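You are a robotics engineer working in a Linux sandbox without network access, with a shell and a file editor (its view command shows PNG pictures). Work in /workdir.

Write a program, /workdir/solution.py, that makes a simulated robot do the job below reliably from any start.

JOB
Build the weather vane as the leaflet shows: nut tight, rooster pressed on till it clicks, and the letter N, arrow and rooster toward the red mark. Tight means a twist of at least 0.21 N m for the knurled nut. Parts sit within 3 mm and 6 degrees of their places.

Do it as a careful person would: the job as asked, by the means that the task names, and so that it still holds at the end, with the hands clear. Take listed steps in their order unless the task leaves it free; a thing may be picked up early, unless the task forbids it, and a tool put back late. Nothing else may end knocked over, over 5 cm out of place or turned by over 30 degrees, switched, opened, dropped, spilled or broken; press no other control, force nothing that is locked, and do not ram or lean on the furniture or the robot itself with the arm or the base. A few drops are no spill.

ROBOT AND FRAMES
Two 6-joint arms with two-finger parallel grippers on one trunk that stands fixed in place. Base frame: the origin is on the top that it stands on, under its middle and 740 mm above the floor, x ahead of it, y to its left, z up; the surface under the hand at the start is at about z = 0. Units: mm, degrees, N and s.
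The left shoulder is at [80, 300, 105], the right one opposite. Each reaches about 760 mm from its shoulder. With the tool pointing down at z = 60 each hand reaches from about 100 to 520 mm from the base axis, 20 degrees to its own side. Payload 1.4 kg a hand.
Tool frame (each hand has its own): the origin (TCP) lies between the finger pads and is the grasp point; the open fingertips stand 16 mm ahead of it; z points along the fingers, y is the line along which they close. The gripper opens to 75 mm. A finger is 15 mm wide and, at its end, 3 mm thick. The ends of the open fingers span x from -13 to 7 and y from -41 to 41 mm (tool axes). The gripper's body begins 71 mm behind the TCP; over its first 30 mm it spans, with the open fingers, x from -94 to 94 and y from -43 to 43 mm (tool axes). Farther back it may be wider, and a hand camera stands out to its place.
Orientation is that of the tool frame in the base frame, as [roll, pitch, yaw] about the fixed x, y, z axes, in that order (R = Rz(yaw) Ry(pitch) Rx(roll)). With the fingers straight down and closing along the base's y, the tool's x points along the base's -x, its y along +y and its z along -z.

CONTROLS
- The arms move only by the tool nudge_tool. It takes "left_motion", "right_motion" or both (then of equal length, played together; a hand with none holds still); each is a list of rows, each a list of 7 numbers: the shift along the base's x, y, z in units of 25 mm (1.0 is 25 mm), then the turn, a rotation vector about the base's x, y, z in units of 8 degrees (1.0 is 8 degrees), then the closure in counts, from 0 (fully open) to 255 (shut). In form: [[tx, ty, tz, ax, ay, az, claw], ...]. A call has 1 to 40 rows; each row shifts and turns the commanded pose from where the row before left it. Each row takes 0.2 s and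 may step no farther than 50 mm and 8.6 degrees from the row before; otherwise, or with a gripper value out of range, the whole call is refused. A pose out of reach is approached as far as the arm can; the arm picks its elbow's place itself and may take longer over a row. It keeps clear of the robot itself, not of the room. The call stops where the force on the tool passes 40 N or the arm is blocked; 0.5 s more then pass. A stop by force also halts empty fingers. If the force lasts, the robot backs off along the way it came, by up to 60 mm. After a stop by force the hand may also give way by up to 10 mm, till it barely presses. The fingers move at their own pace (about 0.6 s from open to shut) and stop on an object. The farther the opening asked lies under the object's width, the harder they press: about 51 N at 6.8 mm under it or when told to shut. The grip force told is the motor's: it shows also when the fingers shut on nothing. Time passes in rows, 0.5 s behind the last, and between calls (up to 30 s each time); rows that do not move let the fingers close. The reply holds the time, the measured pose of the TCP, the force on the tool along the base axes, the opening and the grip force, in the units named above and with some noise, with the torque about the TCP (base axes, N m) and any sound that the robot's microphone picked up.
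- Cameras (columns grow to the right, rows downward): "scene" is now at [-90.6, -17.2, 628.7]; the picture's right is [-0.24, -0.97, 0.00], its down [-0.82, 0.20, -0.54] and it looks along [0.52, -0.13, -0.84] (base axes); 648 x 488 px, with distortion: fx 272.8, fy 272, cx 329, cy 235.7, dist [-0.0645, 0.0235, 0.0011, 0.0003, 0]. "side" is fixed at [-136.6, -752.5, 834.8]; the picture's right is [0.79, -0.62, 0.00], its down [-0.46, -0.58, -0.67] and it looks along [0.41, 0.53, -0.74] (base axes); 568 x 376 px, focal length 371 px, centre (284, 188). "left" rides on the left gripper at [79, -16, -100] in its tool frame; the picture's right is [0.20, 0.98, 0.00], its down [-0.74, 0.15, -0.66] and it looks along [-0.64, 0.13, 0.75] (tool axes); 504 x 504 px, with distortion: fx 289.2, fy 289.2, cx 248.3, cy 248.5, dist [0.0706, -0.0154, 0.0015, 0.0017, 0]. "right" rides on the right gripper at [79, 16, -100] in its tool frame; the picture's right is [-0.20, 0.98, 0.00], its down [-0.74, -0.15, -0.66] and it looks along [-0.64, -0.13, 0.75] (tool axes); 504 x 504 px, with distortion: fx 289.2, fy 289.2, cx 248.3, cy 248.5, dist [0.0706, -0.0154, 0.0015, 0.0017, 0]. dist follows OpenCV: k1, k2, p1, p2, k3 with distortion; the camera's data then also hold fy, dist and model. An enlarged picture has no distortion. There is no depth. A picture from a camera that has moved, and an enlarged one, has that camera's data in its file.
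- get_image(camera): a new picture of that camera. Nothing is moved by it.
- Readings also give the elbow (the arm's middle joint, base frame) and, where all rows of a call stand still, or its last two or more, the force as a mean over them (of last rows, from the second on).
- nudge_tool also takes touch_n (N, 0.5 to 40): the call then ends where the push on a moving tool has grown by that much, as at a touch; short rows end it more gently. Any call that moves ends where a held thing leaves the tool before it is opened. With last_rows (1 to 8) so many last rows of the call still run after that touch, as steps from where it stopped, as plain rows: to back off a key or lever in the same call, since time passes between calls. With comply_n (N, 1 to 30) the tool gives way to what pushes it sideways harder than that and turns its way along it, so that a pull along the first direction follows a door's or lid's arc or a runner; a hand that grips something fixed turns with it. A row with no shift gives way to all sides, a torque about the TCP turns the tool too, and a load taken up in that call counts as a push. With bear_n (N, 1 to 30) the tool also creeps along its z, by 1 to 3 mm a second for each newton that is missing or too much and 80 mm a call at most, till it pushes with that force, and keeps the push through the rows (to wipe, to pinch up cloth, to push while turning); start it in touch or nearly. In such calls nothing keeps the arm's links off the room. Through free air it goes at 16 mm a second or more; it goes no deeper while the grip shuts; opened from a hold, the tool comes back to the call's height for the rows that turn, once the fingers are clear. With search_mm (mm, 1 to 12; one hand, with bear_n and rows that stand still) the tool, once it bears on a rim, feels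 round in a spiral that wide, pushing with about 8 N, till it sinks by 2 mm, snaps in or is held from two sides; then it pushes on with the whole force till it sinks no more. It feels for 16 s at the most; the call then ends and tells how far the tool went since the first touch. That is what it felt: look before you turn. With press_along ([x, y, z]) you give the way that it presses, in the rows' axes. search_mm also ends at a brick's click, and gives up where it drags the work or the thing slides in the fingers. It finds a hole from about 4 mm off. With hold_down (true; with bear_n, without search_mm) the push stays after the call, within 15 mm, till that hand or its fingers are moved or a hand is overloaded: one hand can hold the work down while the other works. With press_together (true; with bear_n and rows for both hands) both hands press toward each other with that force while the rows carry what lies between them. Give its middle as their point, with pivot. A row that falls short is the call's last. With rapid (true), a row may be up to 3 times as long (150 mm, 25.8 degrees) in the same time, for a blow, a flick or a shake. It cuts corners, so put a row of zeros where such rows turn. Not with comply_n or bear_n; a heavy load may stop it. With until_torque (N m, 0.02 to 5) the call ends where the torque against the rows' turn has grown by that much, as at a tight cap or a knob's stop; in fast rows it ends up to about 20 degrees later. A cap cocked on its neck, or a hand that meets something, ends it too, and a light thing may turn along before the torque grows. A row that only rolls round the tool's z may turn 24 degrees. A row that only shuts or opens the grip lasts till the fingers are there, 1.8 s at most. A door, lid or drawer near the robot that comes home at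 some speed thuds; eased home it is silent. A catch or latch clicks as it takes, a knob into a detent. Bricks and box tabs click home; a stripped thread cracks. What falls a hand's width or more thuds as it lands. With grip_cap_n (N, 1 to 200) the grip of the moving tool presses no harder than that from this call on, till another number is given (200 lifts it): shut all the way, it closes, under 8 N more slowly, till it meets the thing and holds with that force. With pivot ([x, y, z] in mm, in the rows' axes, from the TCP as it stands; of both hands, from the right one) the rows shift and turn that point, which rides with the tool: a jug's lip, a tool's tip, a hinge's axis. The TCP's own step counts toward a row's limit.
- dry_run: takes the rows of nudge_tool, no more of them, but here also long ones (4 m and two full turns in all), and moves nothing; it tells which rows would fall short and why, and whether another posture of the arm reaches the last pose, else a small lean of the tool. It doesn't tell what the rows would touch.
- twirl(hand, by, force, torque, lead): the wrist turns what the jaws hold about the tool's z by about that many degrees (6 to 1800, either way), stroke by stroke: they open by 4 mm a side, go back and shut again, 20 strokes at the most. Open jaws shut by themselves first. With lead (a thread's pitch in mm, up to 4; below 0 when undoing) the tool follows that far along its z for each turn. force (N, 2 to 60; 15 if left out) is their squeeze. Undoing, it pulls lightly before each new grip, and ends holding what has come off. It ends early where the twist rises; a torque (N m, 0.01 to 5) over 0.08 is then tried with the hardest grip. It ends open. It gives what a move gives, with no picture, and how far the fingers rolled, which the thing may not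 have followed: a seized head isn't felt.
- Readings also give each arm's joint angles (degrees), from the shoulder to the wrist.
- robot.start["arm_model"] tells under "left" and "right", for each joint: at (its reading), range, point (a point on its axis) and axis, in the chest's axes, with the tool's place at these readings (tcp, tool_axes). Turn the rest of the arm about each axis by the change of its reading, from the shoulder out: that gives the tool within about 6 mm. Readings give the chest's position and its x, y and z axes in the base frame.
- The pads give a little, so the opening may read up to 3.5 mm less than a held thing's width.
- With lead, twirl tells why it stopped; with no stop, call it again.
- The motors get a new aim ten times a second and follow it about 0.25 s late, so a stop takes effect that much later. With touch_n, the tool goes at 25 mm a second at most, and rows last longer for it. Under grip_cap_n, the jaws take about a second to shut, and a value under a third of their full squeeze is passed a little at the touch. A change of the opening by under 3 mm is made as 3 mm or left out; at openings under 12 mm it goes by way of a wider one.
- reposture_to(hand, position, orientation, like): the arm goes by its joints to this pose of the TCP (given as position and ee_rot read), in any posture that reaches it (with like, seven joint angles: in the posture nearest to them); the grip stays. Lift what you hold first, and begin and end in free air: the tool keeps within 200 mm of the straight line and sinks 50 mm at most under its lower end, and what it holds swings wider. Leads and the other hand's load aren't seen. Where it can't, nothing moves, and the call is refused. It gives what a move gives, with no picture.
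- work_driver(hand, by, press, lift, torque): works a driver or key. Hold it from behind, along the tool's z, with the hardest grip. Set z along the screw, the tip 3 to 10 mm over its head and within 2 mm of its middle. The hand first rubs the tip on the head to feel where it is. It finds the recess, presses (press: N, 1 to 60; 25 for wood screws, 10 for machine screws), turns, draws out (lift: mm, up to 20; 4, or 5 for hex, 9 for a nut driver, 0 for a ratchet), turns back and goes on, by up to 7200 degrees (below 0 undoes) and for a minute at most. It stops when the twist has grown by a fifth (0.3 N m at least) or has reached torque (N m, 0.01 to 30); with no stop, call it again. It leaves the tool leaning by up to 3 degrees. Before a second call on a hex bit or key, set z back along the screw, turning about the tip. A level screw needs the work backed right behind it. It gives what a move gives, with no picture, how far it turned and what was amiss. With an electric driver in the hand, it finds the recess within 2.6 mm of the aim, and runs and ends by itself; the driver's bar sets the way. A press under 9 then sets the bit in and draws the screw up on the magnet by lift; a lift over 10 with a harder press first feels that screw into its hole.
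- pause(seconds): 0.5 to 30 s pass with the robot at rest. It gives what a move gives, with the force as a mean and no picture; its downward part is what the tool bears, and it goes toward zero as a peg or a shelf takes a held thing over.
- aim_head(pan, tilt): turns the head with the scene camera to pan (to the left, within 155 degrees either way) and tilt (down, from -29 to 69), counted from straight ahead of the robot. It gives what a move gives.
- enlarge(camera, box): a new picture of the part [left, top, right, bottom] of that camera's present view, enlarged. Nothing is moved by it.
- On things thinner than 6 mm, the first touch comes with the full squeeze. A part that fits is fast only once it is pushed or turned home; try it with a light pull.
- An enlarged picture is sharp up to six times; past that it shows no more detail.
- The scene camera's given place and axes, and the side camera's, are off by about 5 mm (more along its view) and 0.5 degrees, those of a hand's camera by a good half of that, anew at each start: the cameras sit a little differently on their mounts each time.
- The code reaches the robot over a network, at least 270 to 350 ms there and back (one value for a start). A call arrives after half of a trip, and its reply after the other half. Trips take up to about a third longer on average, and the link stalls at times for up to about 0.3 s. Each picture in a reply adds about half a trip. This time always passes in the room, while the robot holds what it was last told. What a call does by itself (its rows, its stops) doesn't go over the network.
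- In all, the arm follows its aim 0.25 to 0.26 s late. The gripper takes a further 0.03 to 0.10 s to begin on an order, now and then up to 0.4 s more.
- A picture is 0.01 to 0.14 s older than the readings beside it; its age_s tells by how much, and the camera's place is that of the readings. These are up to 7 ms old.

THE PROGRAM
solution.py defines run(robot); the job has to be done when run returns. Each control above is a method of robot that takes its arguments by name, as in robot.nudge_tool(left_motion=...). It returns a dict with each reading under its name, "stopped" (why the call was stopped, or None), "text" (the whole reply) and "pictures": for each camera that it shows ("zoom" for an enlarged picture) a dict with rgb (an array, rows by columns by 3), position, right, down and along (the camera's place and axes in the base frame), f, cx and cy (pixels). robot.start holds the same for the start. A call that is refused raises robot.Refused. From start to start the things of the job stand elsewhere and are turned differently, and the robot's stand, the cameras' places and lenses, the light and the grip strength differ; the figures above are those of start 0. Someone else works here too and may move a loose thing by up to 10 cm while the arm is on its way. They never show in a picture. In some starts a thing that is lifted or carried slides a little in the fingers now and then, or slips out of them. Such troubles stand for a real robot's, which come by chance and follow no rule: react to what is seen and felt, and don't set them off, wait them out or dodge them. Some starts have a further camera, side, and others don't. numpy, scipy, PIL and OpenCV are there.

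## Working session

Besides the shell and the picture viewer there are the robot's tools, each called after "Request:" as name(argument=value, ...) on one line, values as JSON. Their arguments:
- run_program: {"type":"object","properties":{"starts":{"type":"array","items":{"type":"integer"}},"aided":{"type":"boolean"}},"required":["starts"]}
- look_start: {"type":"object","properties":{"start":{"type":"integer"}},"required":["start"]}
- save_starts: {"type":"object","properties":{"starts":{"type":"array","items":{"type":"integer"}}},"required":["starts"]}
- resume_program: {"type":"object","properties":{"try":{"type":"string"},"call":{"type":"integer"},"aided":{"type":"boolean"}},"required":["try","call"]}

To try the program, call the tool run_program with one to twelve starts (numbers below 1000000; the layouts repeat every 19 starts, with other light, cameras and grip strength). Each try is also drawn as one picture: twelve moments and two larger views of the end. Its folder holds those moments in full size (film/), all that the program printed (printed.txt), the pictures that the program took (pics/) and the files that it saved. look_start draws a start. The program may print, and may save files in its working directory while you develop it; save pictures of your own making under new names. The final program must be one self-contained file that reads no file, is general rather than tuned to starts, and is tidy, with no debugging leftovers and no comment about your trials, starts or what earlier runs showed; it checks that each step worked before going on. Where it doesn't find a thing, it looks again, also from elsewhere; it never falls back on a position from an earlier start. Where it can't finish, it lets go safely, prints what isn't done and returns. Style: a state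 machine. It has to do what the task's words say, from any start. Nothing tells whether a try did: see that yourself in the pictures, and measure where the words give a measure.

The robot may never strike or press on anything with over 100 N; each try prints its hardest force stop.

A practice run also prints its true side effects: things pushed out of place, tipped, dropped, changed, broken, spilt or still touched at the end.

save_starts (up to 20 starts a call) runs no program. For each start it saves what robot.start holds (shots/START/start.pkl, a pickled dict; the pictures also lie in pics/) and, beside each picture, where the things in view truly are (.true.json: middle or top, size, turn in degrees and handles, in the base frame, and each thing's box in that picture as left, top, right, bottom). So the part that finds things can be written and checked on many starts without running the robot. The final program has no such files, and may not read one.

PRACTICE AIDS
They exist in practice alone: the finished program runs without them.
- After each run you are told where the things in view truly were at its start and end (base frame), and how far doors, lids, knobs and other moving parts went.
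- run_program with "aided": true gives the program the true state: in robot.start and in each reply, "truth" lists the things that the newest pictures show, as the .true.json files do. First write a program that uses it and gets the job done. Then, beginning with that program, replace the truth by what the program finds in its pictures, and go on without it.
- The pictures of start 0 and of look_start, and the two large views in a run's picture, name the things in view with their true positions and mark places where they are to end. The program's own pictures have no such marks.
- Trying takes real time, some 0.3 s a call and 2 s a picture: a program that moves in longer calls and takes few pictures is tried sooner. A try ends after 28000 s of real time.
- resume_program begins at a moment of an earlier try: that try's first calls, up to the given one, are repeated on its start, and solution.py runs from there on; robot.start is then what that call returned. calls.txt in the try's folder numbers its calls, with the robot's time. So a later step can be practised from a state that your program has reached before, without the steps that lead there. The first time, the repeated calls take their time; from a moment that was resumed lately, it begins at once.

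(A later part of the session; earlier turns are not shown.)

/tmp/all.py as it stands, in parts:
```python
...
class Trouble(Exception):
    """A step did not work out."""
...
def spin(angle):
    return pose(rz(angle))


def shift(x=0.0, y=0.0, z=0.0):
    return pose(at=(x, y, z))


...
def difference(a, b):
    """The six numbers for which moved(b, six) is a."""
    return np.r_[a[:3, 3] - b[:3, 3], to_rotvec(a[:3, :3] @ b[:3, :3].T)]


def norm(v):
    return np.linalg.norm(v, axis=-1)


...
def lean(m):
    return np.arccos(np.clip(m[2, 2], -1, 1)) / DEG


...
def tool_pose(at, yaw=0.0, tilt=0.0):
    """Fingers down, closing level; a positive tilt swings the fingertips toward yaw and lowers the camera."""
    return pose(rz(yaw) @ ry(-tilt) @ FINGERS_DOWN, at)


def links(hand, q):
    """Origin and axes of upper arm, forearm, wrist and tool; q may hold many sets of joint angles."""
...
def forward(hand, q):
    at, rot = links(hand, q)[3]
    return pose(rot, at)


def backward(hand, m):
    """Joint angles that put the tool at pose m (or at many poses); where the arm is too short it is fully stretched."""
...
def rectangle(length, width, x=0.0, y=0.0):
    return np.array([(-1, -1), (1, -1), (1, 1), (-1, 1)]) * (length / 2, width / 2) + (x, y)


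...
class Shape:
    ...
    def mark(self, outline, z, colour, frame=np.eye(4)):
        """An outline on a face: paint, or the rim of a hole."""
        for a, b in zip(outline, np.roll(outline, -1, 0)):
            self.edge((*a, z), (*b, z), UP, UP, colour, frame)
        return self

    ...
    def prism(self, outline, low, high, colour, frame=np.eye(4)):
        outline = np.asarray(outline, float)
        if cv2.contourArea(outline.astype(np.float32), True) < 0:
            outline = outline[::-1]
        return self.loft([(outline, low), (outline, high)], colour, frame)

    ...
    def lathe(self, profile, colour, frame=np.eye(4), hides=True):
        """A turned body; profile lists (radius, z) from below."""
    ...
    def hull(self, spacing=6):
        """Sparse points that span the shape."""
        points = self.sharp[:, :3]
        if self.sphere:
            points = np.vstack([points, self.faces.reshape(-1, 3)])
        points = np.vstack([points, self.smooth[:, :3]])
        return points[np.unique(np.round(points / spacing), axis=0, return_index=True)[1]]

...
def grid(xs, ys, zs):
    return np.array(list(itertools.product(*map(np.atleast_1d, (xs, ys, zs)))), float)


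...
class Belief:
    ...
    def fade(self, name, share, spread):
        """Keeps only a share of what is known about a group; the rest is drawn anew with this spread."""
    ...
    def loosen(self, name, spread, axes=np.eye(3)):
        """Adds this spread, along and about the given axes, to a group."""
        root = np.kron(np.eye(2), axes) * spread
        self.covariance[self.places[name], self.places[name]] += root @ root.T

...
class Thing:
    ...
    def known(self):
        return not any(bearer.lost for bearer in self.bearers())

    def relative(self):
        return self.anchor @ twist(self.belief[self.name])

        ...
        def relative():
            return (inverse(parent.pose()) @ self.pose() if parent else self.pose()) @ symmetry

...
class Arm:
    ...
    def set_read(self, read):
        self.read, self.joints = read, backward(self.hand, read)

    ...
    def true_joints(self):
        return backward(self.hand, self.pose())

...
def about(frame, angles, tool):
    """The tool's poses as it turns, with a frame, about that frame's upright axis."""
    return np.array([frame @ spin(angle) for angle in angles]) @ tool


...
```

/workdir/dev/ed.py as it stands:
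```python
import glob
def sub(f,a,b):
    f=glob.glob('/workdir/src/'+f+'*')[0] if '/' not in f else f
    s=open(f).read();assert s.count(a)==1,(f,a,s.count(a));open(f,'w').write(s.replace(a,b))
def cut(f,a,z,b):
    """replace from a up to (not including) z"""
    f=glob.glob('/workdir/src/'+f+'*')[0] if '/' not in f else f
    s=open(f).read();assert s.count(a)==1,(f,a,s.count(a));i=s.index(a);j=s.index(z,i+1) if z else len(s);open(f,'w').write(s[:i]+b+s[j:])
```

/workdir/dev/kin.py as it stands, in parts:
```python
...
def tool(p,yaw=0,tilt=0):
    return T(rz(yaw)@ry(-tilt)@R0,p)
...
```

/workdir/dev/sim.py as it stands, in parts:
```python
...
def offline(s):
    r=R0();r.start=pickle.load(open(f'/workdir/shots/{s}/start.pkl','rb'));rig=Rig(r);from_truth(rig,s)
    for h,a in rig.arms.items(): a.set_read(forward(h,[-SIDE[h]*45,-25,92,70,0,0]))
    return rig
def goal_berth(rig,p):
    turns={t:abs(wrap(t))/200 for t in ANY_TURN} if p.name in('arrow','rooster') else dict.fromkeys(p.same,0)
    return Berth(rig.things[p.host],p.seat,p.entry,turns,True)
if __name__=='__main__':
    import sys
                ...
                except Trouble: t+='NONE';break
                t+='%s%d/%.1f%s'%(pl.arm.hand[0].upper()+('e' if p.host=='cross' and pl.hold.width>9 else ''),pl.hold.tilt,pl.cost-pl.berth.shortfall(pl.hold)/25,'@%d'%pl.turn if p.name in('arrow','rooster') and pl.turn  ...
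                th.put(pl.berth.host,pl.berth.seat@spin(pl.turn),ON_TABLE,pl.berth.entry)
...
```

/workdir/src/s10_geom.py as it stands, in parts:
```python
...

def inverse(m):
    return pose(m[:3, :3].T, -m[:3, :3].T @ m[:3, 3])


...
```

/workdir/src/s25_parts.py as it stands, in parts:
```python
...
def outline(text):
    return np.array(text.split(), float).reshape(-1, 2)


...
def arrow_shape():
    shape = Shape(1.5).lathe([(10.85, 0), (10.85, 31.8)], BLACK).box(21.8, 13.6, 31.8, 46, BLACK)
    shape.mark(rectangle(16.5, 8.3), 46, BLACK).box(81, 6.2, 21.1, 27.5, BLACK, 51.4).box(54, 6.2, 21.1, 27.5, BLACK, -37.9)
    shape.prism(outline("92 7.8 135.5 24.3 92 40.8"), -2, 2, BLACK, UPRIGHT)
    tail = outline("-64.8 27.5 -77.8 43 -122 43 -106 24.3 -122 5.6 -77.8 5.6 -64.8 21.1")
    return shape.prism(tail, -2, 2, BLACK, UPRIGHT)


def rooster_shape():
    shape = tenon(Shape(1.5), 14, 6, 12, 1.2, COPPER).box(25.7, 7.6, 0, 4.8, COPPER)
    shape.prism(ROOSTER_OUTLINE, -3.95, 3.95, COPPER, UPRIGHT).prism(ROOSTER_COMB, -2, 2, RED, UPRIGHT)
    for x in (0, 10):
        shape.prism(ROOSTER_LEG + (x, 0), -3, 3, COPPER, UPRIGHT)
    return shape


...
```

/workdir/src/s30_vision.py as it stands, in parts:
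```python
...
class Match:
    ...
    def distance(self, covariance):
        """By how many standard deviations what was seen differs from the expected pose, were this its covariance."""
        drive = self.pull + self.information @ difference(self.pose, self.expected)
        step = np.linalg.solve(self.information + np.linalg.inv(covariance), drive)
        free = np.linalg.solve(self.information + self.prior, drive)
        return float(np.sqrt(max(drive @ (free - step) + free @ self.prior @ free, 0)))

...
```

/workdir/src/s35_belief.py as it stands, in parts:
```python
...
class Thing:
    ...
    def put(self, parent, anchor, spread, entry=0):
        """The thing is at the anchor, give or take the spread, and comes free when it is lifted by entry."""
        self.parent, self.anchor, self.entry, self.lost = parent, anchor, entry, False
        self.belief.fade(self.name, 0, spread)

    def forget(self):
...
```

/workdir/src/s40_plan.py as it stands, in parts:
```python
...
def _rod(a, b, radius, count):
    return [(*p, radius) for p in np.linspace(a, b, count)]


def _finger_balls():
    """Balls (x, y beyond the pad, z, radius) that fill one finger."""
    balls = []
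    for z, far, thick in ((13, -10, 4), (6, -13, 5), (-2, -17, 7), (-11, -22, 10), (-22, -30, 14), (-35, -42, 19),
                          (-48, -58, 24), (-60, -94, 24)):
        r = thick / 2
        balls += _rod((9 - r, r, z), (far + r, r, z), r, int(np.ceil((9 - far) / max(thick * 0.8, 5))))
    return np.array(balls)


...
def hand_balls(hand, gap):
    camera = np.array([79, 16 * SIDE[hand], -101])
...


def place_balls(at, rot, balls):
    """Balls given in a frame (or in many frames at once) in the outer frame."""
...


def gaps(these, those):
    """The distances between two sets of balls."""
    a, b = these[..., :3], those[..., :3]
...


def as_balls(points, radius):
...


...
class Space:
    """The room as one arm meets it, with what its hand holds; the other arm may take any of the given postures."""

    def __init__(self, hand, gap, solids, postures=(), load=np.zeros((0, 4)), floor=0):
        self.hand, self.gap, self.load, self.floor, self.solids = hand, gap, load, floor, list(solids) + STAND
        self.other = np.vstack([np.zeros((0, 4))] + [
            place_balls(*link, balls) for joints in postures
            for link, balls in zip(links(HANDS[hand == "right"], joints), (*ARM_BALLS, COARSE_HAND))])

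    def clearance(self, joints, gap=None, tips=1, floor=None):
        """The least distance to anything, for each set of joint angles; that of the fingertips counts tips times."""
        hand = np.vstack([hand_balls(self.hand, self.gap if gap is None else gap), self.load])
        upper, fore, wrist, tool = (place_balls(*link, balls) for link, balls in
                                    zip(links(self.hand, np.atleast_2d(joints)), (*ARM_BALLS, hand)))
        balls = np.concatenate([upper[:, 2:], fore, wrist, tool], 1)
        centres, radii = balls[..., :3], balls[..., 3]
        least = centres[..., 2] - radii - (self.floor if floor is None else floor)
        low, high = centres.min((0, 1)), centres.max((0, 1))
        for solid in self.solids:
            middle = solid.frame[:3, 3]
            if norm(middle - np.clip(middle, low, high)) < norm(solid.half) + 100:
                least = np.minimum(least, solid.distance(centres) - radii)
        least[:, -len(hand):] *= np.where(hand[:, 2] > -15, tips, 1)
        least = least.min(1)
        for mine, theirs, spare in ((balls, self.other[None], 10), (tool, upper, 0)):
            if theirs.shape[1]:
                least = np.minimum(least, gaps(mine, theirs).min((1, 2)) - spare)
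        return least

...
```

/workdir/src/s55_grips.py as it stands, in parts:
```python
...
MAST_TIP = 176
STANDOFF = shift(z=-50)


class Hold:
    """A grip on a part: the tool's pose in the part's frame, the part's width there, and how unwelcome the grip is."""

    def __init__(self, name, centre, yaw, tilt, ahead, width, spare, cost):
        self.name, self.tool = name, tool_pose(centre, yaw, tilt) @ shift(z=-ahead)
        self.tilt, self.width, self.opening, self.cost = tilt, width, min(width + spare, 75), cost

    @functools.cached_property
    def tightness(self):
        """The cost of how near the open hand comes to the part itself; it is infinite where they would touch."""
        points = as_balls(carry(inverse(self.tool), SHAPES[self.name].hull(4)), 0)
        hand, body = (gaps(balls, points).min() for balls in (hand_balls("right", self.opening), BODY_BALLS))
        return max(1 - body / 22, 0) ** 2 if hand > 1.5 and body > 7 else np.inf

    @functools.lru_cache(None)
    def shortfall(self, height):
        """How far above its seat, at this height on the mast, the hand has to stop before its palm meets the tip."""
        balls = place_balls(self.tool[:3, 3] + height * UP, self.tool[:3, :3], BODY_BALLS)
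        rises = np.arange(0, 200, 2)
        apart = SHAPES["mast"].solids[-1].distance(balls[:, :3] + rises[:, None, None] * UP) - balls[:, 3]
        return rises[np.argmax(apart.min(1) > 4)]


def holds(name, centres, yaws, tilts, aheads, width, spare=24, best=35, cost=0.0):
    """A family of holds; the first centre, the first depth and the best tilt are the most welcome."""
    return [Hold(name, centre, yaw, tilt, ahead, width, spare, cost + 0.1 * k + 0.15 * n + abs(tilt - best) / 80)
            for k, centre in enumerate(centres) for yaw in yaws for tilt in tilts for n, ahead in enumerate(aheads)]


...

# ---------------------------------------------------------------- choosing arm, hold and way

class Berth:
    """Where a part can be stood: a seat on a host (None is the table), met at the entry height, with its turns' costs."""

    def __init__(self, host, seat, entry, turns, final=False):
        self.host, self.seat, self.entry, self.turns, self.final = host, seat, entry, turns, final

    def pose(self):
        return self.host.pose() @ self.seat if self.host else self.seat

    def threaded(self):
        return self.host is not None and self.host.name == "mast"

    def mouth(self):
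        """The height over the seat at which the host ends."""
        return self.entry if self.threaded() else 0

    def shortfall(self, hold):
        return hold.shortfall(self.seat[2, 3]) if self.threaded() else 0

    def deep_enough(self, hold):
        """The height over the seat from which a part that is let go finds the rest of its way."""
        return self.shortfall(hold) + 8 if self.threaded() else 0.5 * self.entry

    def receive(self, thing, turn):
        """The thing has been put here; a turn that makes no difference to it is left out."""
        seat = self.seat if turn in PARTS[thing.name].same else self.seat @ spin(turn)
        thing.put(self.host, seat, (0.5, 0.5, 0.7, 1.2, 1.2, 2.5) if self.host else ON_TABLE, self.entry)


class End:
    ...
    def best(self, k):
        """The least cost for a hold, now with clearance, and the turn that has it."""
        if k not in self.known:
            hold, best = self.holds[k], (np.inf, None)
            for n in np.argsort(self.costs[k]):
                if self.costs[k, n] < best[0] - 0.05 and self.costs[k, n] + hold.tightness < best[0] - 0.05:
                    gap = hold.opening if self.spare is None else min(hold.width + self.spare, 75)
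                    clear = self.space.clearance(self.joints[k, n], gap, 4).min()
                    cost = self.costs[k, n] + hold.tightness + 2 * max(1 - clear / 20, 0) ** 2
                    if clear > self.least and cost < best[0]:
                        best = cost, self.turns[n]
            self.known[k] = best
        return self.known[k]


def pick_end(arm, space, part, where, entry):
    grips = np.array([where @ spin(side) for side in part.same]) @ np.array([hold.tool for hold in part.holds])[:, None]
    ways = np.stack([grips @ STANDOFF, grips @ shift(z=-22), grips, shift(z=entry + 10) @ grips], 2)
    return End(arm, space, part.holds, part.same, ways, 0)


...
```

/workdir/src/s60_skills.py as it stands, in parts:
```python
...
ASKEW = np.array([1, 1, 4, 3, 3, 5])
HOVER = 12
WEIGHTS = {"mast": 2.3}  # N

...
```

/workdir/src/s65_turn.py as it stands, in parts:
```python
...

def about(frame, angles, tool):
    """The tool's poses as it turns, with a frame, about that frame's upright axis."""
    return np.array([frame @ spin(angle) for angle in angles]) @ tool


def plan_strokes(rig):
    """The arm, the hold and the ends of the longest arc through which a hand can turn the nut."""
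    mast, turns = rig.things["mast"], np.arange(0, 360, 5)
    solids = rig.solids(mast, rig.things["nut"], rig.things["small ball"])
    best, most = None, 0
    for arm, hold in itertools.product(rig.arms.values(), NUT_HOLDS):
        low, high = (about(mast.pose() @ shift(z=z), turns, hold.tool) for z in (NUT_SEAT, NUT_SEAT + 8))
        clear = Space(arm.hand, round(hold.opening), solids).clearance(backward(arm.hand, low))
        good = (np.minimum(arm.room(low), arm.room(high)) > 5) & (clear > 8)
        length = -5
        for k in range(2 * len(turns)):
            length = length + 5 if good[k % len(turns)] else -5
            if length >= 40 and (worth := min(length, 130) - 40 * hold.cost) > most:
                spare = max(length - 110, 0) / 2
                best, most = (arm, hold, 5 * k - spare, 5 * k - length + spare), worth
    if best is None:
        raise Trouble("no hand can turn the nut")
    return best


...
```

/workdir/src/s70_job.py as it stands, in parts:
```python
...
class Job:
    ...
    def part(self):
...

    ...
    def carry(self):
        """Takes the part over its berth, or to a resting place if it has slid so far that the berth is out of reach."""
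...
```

```bash
cd /workdir/dev && cp -r ../src ../src_bak1 && cat > e1.py <<'EOF'
from ed import *
# ---- shapes
cut('s25','    shape.mark(rectangle(16.5, 8.3), 46, BLACK).box(81','def rooster_shape','''    for ends in ((-64.8, -10.4), (10.4, 92.6)):
        shape.lathe([(3.8, x) for x in ends], BLACK, pose(ry(90), 24 * UP))
    shape.mark(rectangle(16.5, 8.3), 46, BLACK).prism(outline("92.6 8.2 135.5 24.1 92.6 40"), -3.7, 3.7, BLACK, UPRIGHT)
    tail = outline("-64.8 27.5 -77.8 43 -122 43 -106 24.1 -122 5.2 -77.8 5.2 -64.8 20.7")
    return shape.prism(tail, -2, 2, BLACK, UPRIGHT)


''')
cut('s40','    for z, far, thick in','    return np.array(balls)','''    for z, near, far, thick in ((13, 5.5, -8, 4), (6, 6.5, -13, 5), (-2, 7.5, -18, 7), (-11, 8, -24, 10), (-22, 9, -32, 14),
                                (-35, 10, -42, 19), (-48, 10, -58, 24), (-60, 10, -94, 24)):
        r = thick / 2
        balls += _rod((near - r, r, z), (far + r, r, z), r, int(np.ceil((near - far) / max(thick * 0.8, 5))))
''')
cut('s40','    def __init__(self, hand, gap, solids','    def clearance','''    def __init__(self, hand, gap, solids, postures=(), load=np.zeros((0, 4)), floor=0, other_hand=COARSE_HAND):
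        self.hand, self.gap, self.load, self.floor, self.solids = hand, gap, load, floor, list(solids) + STAND
        self.other = np.vstack([np.zeros((0, 4))] + [
            place_balls(*link, balls) for joints in postures
            for link, balls in zip(links(HANDS[hand == "right"], joints), (*ARM_BALLS, other_hand))])

''')
sub('s35','''        """The thing is at the anchor, give or take the spread, and comes free when it is lifted by entry."""
        self.parent, self.anchor, self.entry, self.lost = parent, anchor, entry, False
        self.belief.fade(self.name, 0, spread)
''','''        """The thing is at the anchor, give or take the spread in its parent's axes, and comes free when lifted by entry."""
        self.parent, self.anchor, self.entry, self.lost = parent, anchor, entry, False
        self.belief.fade(self.name, 0, 0)
        self.belief.loosen(self.name, spread, anchor[:3, :3].T)
''')
# ---- holds and parts
cut('s55','class Hold:','    @functools.cached_property','''class Hold:
    """A grip on a part: the tool's pose in the part's frame, the part's width there, and how unwelcome the grip is.

    Only a firm hold will do for putting the part in its final place.
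    """

    def __init__(self, name, tool, width, spare, cost, firm):
        self.name, self.tool, self.width, self.cost, self.firm = name, tool, width, cost, firm
        self.opening = min(width + spare, 75)

''')
cut('s55','def holds(name','# ---------------------------------------------------------------- choosing','''def holds(name, centres, yaws, tilts, aheads, width, spare=24, best=35, cost=0.0, firm=True, slant=0):
    """A family of holds; the first centre, the first depth and the best tilt are the most welcome."""
    return [Hold(name, pose(ry(slant), centre) @ tool_pose((0, 0, 0), yaw, tilt) @ shift(z=-ahead), width, spare,
                 cost + 0.1 * k + 0.15 * n + abs(abs(tilt) - best) / 80, firm)
            for k, centre in enumerate(centres) for yaw in yaws for tilt in tilts for n, ahead in enumerate(aheads)]


def heights(*zs, x=0.0):
    return [(x, 0, z) for z in zs]


def lying_flat(centre, width, thickness, firm=True, slant=0):
    """Families of holds by the very fingertips, which stay just clear of the table on which a flat part lies."""
    return [([centre], (90, 270), [tilt], [15 + (1.4 - thickness / 2 + 6 * np.cos(tilt * DEG)) / np.sin(abs(tilt) * DEG)],
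             width, 16, 90, 1.5, firm, slant) for tilt in (60, 70, 80, 90, -90, -75)]


def resting(shape, rot):
    """A shape's pose when it lies on the table like this, with its middle over the origin."""
    points = shape.hull(2) @ rot.T
    return pose(rot, -np.r_[(points.min(0) + points.max(0))[:2] / 2, points[:, 2].min()])


class Part:
    """A step of the leaflet: the part goes to its seat on the host, which it first meets at the entry height above it.

    It looks the same at the given turns, and after a fall it lies tipped by one of the given angles.
    """

    def __init__(self, name, host, seat, entry, same, tipped, *families):
        self.name, self.host, self.seat, self.entry, self.same = name, host, seat, entry, same
        self.holds = [hold for family in families for hold in holds(name, *family)]
        self.rests = [resting(SHAPES[name], rx(angle)) for angle in tipped]
        ends = [np.eye(4)] + [pose(rx(180), SHAPES[name].hull()[:, 2].max() * UP)] * SHAPES[name].round
        self.symmetries = np.array([end @ spin(turn) for end in ends for turn in same])


def on_mast(name, height, same, tipped, *families):
    return Part(name, "mast", shift(z=height), MAST_TIP - height, same, tipped, *families)


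def on_cross(name, bearing, turn, edges, same=(0,)):
    """A letter is held by its faces or by its edges, which lie at these two places along it."""
    return Part(name, "cross", spin(bearing) @ shift(85.2, 0, 18) @ spin(turn - bearing), 13, same, (90, -90),
                (heights(22, 16), (0, 180), range(-20, 72, 4), (4, 9), 6, 24, 30),
                (heights(17, x=np.mean(edges)), (90, 270), range(-20, 72, 4), (6, 10), np.ptp(edges), 15, 33, 0.3),
                *lying_flat((0, 0, 5), 29.8, 6.6))


TILTS = range(-30, 76, 4)
PARTS = {part.name: part for part in (
    Part("mast", "base", shift(z=55.5), 32, QUARTERS, [93.7],
         (heights(60, 45, 75, 90, 105), [0], range(24, 92, 4), (0, 10), 12, 28, 62), (heights(50), [0], (-90, -75), [10], 12)),
    on_mast("sleeve", 5, ANY_TURN, (0, 90), (heights(16), [0], TILTS, [5], 28)),
    on_mast("large ball", 30, ANY_TURN, (0, 35, 55, 72, 90), (heights(25), [0], TILTS, [3], 56)),
    on_mast("cross", 80, QUARTERS, [0], (heights(18), [0], TILTS, [11], 24.8)),
    on_cross("S", 180, 0, (-14.9, 15)), on_cross("N", 0, 0, (-15, 15)),
    on_cross("W", 90, 90, (-20.2, 20.2), (0, 180)), on_cross("E", 270, 90, (-13.2, 14.8)),
    on_mast("small ball", 104, ANY_TURN, (0, 48, 70, 90), (heights(16), [0], TILTS, [5], 40)),
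    on_mast("nut", 142, ANY_TURN, (0, 90), (heights(9), [0], TILTS, [12], 30.7, 24, 30)),
    on_mast("arrow", 150, (0,), (0, 90, -90), (heights(39), (90, 270), TILTS, [9], 21.8, 24, 40),
            (heights(22), (0, 180), TILTS, [6], 21.7, 24, 30, 0.3),
            ([(55, 0, 24), (-48, 0, 24)], (0, 180), range(-30, 50, 10), [6], 7.6, 24, 20, 1, False),
            ([(55, 0, 24), (-45, 0, 24)], (90, 270), [0], [9], 7.6, 24, 0, 1.5, False, 0)),
    Part("rooster", "arrow", shift(z=46), 12, (0,), (90, -90),
         (heights(40, 33, 47, 27), (0, 180), range(22, 80, 2), (4, 9, 14), 8, 24, 50),
         ([(23, 0, 70), (-27, 0, 72)], (0, 180), range(-20, 70, 10), [8], 8, 24, 30, 1, False),
         *lying_flat((23, 0, 67), 18, 7.9, False, 12)))}


''')
sub('s55',''',
            ([(55, 0, 24), (-45, 0, 24)], (90, 270), [0], [9], 7.6, 24, 0, 1.5, False, 0)),''','),')
cut('s55','class Berth:','    def pose(self)','''class Berth:
    """Where a part can be put: a seat on a host (None is the table), met at the entry height, with its turns' costs.

    A part that is not to stand upright there has a rest. At a berth that is aloft, the other hand takes it over.
    """

    def __init__(self, host, seat, entry, turns, final=False, rest=np.eye(4), aloft=False):
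        self.host, self.seat, self.entry, self.turns = host, seat, entry, turns
        self.final, self.rest, self.aloft = final, rest, aloft

''')
sub('s55','''        seat = self.seat if turn in PARTS[thing.name].same else self.seat @ spin(turn)
        thing.put(self.host, seat, (0.5''','''        seat = self.seat if self.host and turn in PARTS[thing.name].same else self.seat @ spin(turn)
        thing.put(self.host, seat @ self.rest, (0.5''')
cut('s55','def pick_end',None,'''    def varied(self):
        """The best holds as (cost, hold, turn), without those that are much like a better one."""
        kept = []
        for cost, k in sorted((self.best(k)[0] + hold.cost, k) for k, hold in enumerate(self.holds)):
            if cost < np.inf and all(norm(difference(self.holds[k].tool, other.tool)) > 14 for _, other, _ in kept):
                kept.append((cost, self.holds[k], self.best(k)[1]))
        return kept


def approach(grips):
    return [grips @ STANDOFF, grips @ shift(z=-22), grips]


def pick_end(arm, space, part, where, entry, costs=0):
    grips = where @ part.symmetries @ np.array([hold.tool for hold in part.holds])[:, None]
    return End(arm, space, part.holds, part.symmetries, np.stack([*approach(grips), shift(z=entry + 10) @ grips], 2), costs)


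def place_end(arm, space, holds, berth, least=3.5):
    goals = about(berth.pose(), berth.turns, berth.rest @ np.array([hold.tool for hold in holds])[:, None])
    shortfalls = np.array([[berth.shortfall(hold)] for hold in holds])
    low, high = goals.copy(), shift(z=berth.entry + 10) @ goals
    low[..., 2, 3] += shortfalls
    ways = np.stack([high, (low + high) / 2, low, low @ shift(z=-35)], 2)
    unfit = np.array([[np.inf if berth.final and not hold.firm else 0] for hold in holds])
    return End(arm, space, holds, berth.turns, ways, shortfalls / 25 + unfit + list(berth.turns.values()), 12, least)


class Leg:
    """One carry: which arm takes the part, with which hold, from which side, to which berth and at which turn there."""

    def __init__(self, cost=np.inf, arm=None, hold=None, side=None, berth=None, turn=0):
        self.cost, self.arm, self.hold, self.side, self.berth, self.turn = cost, arm, hold, side, berth, turn
        self.last_turn = turn  # at the berth where the part's whole way ends


def best_leg(picks, places, berth, limit=np.inf):
    """The cheapest carry between two ends, each given for both arms; its cost is infinite if none is under the limit."""
    best = Leg()
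    options = [(pick.bounds[k] + places[arm].bounds[k] + hold.cost, arm.hand, k, arm, hold)
               for arm, pick in picks.items() for k, hold in enumerate(pick.holds)]
    for bound, _, k, arm, hold in sorted(options):
        if bound >= min(best.cost, limit):
            break
        first, side = picks[arm].best(k)
        if first + places[arm].bounds[k] + hold.cost < min(best.cost, limit):
            second, turn = places[arm].best(k)
            if first + second + hold.cost < min(best.cost, limit):
                best = Leg(first + second + hold.cost, arm, hold, side, berth, turn)
    return best


def table_places(rig, thing, rest):
    """Clear places for a part with this rest on the table, the best first."""
    solids, points = rig.solids(thing) + STAND, carry(rest, thing.shape.hull(15))
    same = PARTS[thing.name].same if lean(rest) < 1 else (0,)
    found = []
    for spot, turn in itertools.product(grid(range(220, 580, 50), range(-500, 501, 50), 0), range(0, 360 // len(same), 30)):
        seat = pose(rz(turn), spot)
        if (clear := min(solid.distance(carry(seat, points)).min() for solid in solids)) > 25:
            cost = norm(spot - rig.things["base"].pose()[:3, 3] / 2 - (150, 0, 0)) / 8 - min(clear, 70)
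            found.append((cost, Berth(None, seat, 0, dict.fromkeys(same, 0), rest=rest)))
    return [berth for _, berth in sorted(found, key=lambda entry: entry[0])[:80]]


def resting_places(rig, part, fallen=False):
    """Berths at which a part can be set down, to be taken up in another way; one that has fallen may also be laid down."""
    thing, holder = rig.things[part.name], rig.things["holder"]
    if part.name in LETTER_OUTLINES:
        yield from (Berth(holder, SLOTS["mast"] @ spin(turn), 13, {0: 0}) for turn in ANY_TURN)
    elif part.name in SLOTS:
        yield from (Berth(holder, SLOTS[part.name], part.entry, {turn: 0}) for turn in (0, 180))
    else:
        yield from table_places(rig, thing, np.eye(4))
    for rest in part.rests if fallen else ():
        if abs(lean(rest) - 90) < 5:
            yield from table_places(rig, thing, rest)


@functools.lru_cache
def meeting_poses(hand):
    """Poses at which a hand may hold a part out to the other hand."""
    options = grid((190, 260, 330, 400), (-110, -40, 30), (150, 220, 290), (20, 50, 80, 110), (15, 40, 65), (0, -45, 45, -90, 90))
    return np.array([tool_pose((x, y * SIDE[hand], z), yaw * SIDE[hand], tilt) @ spin(roll) for x, y, z, yaw, tilt, roll in options])


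def meeting(giver, taker, given, taken, solids):
    """The cost and the part's pose of the best place where the two hands can hold it like this at the same time."""
    tools = meeting_poses(giver.hand)
    places = tools @ inverse(given.tool)
    grips = np.stack(approach(places @ taken.tool), 1)
    room = np.minimum(giver.room(tools), taker.room(grips).min(1))
    costs = np.where(room > 8, 2 * np.maximum(1 - room / 35, 0) ** 2 + 0.3 * (1 - places[:, 2, 2]), np.inf)
    load = as_balls(carry(inverse(given.tool), SHAPES[given.name].hull(10)), 3)
    space = Space(giver.hand, given.opening, solids, load=load, floor=LOW_THINGS)
    for k in np.argsort(costs)[:min(np.isfinite(costs).sum(), 120)]:
        joints = backward(giver.hand, np.array(approach(tools[k])))
        if space.clearance(joints).min() > 25:
            other = Space(taker.hand, taken.opening, solids, joints[2:], other_hand=hand_balls(giver.hand, given.width))
            if other.clearance(backward(taker.hand, grips[k])).min() > 9:
                return costs[k], places[k]
    return np.inf, None


def hands_apart(given, taken):
    """The distance between two hands that hold the same part, the second one with its fingers open."""
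    first, second = (place_balls(hold.tool[:3, 3], hold.tool[:3, :3], hand_balls("right", gap))
                     for hold, gap in ((given, given.width), (taken, taken.opening)))
    return gaps(first, second).min()


def best_hand_over(rig, part, picks, places, solids, limit):
    """The cheapest carry to a place in the air from which the other hand brings the part to the second end."""
    best = Leg(limit)
    for giver, pick in picks.items():
        taker = rig.other(giver)
        pairs = [(first + second, given, side, taken, turn) for (first, given, side), (second, taken, turn)
                 in itertools.product(pick.varied(), places[taker].varied()) if hands_apart(given, taken) > 20]
        for cost, given, side, taken, turn in sorted(pairs, key=lambda pair: pair[0])[:40]:
            more, where = meeting(giver, taker, given, taken, solids) if cost + 0.5 < best.cost else (np.inf, None)
            if cost + more < best.cost:
                seat = shift(*where[:3, 3] - HOVER * UP)
                best = Leg(cost + more, giver, given, side, Berth(None, seat, 0, {0: 0}, False, pose(where[:3, :3]), True))
                best.last_turn = turn
    return best


def plan_leg(rig, part, goal, shunned=(), turning=()):
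    """The next carry for a part: straight to the goal or, where that is much easier, by way of a rest or the other hand.

    Holds like those of the shunned legs are avoided; the turning things are not in the way, since they can be turned.
    """
    thing = rig.things[part.name]
    solids, giver = rig.solids(thing, *turning), thing.parent if isinstance(thing.parent, Arm) else None
    spaces = {arm: Space(arm.hand, 75, solids) for arm in rig.arms.values()}
    fallen = giver is not None or lean(thing.pose()) > 20

    def picks(where, entry, spaces=spaces):
        return {arm: pick_end(arm, space, part, where, entry, np.array([[sum(
            leg.arm is arm and norm(difference(leg.hold.tool, hold.tool)) < 14 for leg in shunned)] for hold in part.holds]))
            for arm, space in spaces.items()}

    def places(berth):
        return {arm: place_end(arm, space, part.holds, berth) for arm, space in spaces.items()}

    if giver:
        taker = rig.other(giver)
        beside = Space(taker.hand, 75, solids, [giver.true_joints()], other_hand=hand_balls(giver.hand, round(giver.gap)))
        source = picks(thing.pose(), -10, {taker: beside})
    else:
        source = picks(thing.pose(), thing.entry)
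    target = places(goal)
    best = best_leg(source, target, goal)
    least, floor = best.cost - DETOUR, min(end.bounds.min() for end in target.values())
    for berth in resting_places(rig, part, fallen) if least > floor + 0.5 else ():
        first = best_leg(source, places(berth), berth, least - floor)
        if first.arm:
            second = best_leg(picks(berth.pose() @ berth.rest, berth.entry), target, goal, least - first.cost)
            if second.arm:
                best, least, first.last_turn = first, first.cost + second.cost - 0.1, second.turn
    if least > floor + 3 and (passed := best_hand_over(rig, part, source, target, solids, least - 1)).arm:
        best = passed
    for berth in itertools.islice(resting_places(rig, part), 6) if fallen and not best.arm else ():
        ends = places(berth)
        best = min(best, best_leg(source, ends, berth), key=lambda leg: leg.cost)
        best = best if best.arm else best_hand_over(rig, part, source, ends, solids, np.inf)
    if best.arm is None:
        raise Trouble(f"no hand can bring the {part.name} to its place")
    return best


def plan_placing(rig, leg, berths):
    """The leg once more, for the hold as it has turned out, to the first of the berths that is in reach."""
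    arm, hold = leg.arm, copy.copy(leg.hold)
    hold.tool = inverse(arm.load.relative())
    space = Space(arm.hand, 75, rig.solids(arm.load))
    for berth in berths:
        cost, turn = place_end(arm, space, [hold], berth, -1).best(0)
        if turn is not None:
            return Leg(cost, arm, hold, None, berth, turn)
    raise Trouble(f"the {arm.load.name} cannot be put anywhere")


''')
sub('s55','''        return self.known[k]


    def varied''','''        return self.known[k]

    def varied''')
sub('s55','STANDOFF = shift(z=-50)\n','STANDOFF = shift(z=-50)\nHOVER = 12  # how far over its berth a part is brought\nDETOUR = 2  # the cost of setting a part down and taking it up again\n')
sub('s60','HOVER = 12\n','')
cut('s65','def about(','def plan_strokes','')
sub('s10','def inverse(m):','''def about(frame, angles, tool):
    """A tool's poses as it turns, with a frame, about that frame's upright axis."""
    return np.array([frame @ spin(angle) for angle in angles]) @ tool


def inverse(m):''')
EOF
python3 e1.py && cat > sim2.py <<'EOF'
from sim import *
def tilt_of(h): return round(np.arctan2(-h.tool[2,0],-h.tool[2,2])/DEG)
def follow(rig,p,n=4):
    th=rig.things[p.name];t=''
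    for n in range(n):
        try: pl=plan_leg(rig,p,goal_berth(rig,p),(),[rig.things['arrow']]*(p.name=='rooster'))
        except Trouble: t+='NONE';break
        t+='%s%d/%.1f%s'%(pl.arm.hand[0].upper()+('e' if p.host=='cross' and pl.hold.width>9 else ''),tilt_of(pl.hold),pl.cost-pl.berth.shortfall(pl.hold)/25,'@%d'%pl.turn if p.name in('arrow','rooster') and pl.turn else '')
        for h,a in rig.arms.items(): a.set_read(forward(h,[-SIDE[h]*45,-25,92,70,0,0]));a.load=None;a.gap=75
        if pl.berth.aloft:
            pl.arm.set_read(shift(z=HOVER)@pl.berth.pose()@pl.berth.rest@pl.hold.tool);pl.arm.gap=pl.hold.width;pl.arm.load=th
            th.put(pl.arm,inverse(pl.hold.tool),ON_TABLE/8);t+='~'
        else:
            th.put(pl.berth.host,pl.berth.seat@spin(pl.turn)@pl.berth.rest,ON_TABLE,pl.berth.entry)
            if pl.berth.final: break
            t+='>' if lean(pl.berth.rest)<5 else '_'
    for h,a in rig.arms.items(): a.set_read(forward(h,[-SIDE[h]*45,-25,92,70,0,0]));a.load=None;a.gap=75
    return t
if __name__=='__main__':
    import sys
    for s in map(int,sys.argv[1:]) if sys.argv[1:] else range(19):
        rig=offline(s);o=[];t0=time.time()
        for p in PARTS.values():
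            o.append(p.name[:3]+':'+follow(rig,p));rig.things[p.name].put(rig.things[p.host],p.seat,ON_TABLE)
        print(s,' '.join(o),'%.1fs'%(time.time()-t0),flush=True)
EOF
python3 sim2.py 5 12 15 9
```

```text
5 mas:R64/0.3 sle:R38/1.5 lar:R46/1.4 cro:R38/0.4 S:L48/0.8 N:Re32/1.7 W:R32/0.1 E:L28/0.2>R32/0.4 sma:R34/0.0 nut:R34/0.6 arr:L30/0.3>R54/0.3 roo:R48/0.7@285 15.1sTraceback (most recent call last):
  File "/workdir/dev/sim2.py", line 24, in <module>
    o.append(p.name[:3]+':'+follow(rig,p));rig.things[p.name].put(rig.things[p.host],p.seat,ON_TABLE)
                            ~~~~~~^^^^^^^
  File "/workdir/dev/sim2.py", line 6, in follow
    try: pl=plan_leg(rig,p,goal_berth(rig,p),(),[rig.things['arrow']]*(p.name=='rooster'))
            ~~~~~~~~^^^^^^^^^^^^^^^^^^^^^^^^^^^^^^^^^^^^^^^^^^^^^^^^^^^^^^^^^^^^^^^^^^^^^^
  File "/workdir/src/s55_grips.py", line 325, in plan_leg
    if least > floor + 3 and (passed := best_hand_over(rig, part, source, target, solids, least - 1)).arm:
                                        ~~~~~~~~~~~~~~^^^^^^^^^^^^^^^^^^^^^^^^^^^^^^^^^^^^^^^^^^^^^^
  File "/workdir/src/s55_grips.py", line 284, in best_hand_over
    more, where = meeting(giver, taker, given, taken, solids) if cost + 0.5 < best.cost else (np.inf, None)
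                  ~~~~~~~^^^^^^^^^^^^^^^^^^^^^^^^^^^^^^^^^^^^
  File "/workdir/src/s55_grips.py", line 253, in meeting
    tools = meeting_poses(giver.hand)
  File "/workdir/src/s55_grips.py", line 247, in meeting_poses
    options = grid((190, 260, 330, 400), (-110, -40, 30), (150, 220, 290), (20, 50, 80, 110), (15, 40, 65), (0, -45, 45, -90, 90))
TypeError: grid() takes 3 positional arguments but 6 were given
```

```bash
cd /workdir && wc -l src/*.py
```

```text
    18 src/s00_head.py
   166 src/s10_geom.py
   215 src/s20_shape.py
   125 src/s25_parts.py
   221 src/s30_vision.py
   119 src/s32_detect.py
   219 src/s35_belief.py
   136 src/s40_plan.py
   191 src/s50_rig.py
   347 src/s55_grips.py
   126 src/s58_search.py
   175 src/s60_skills.py
   206 src/s65_turn.py
   172 src/s70_job.py
  2436 total
```

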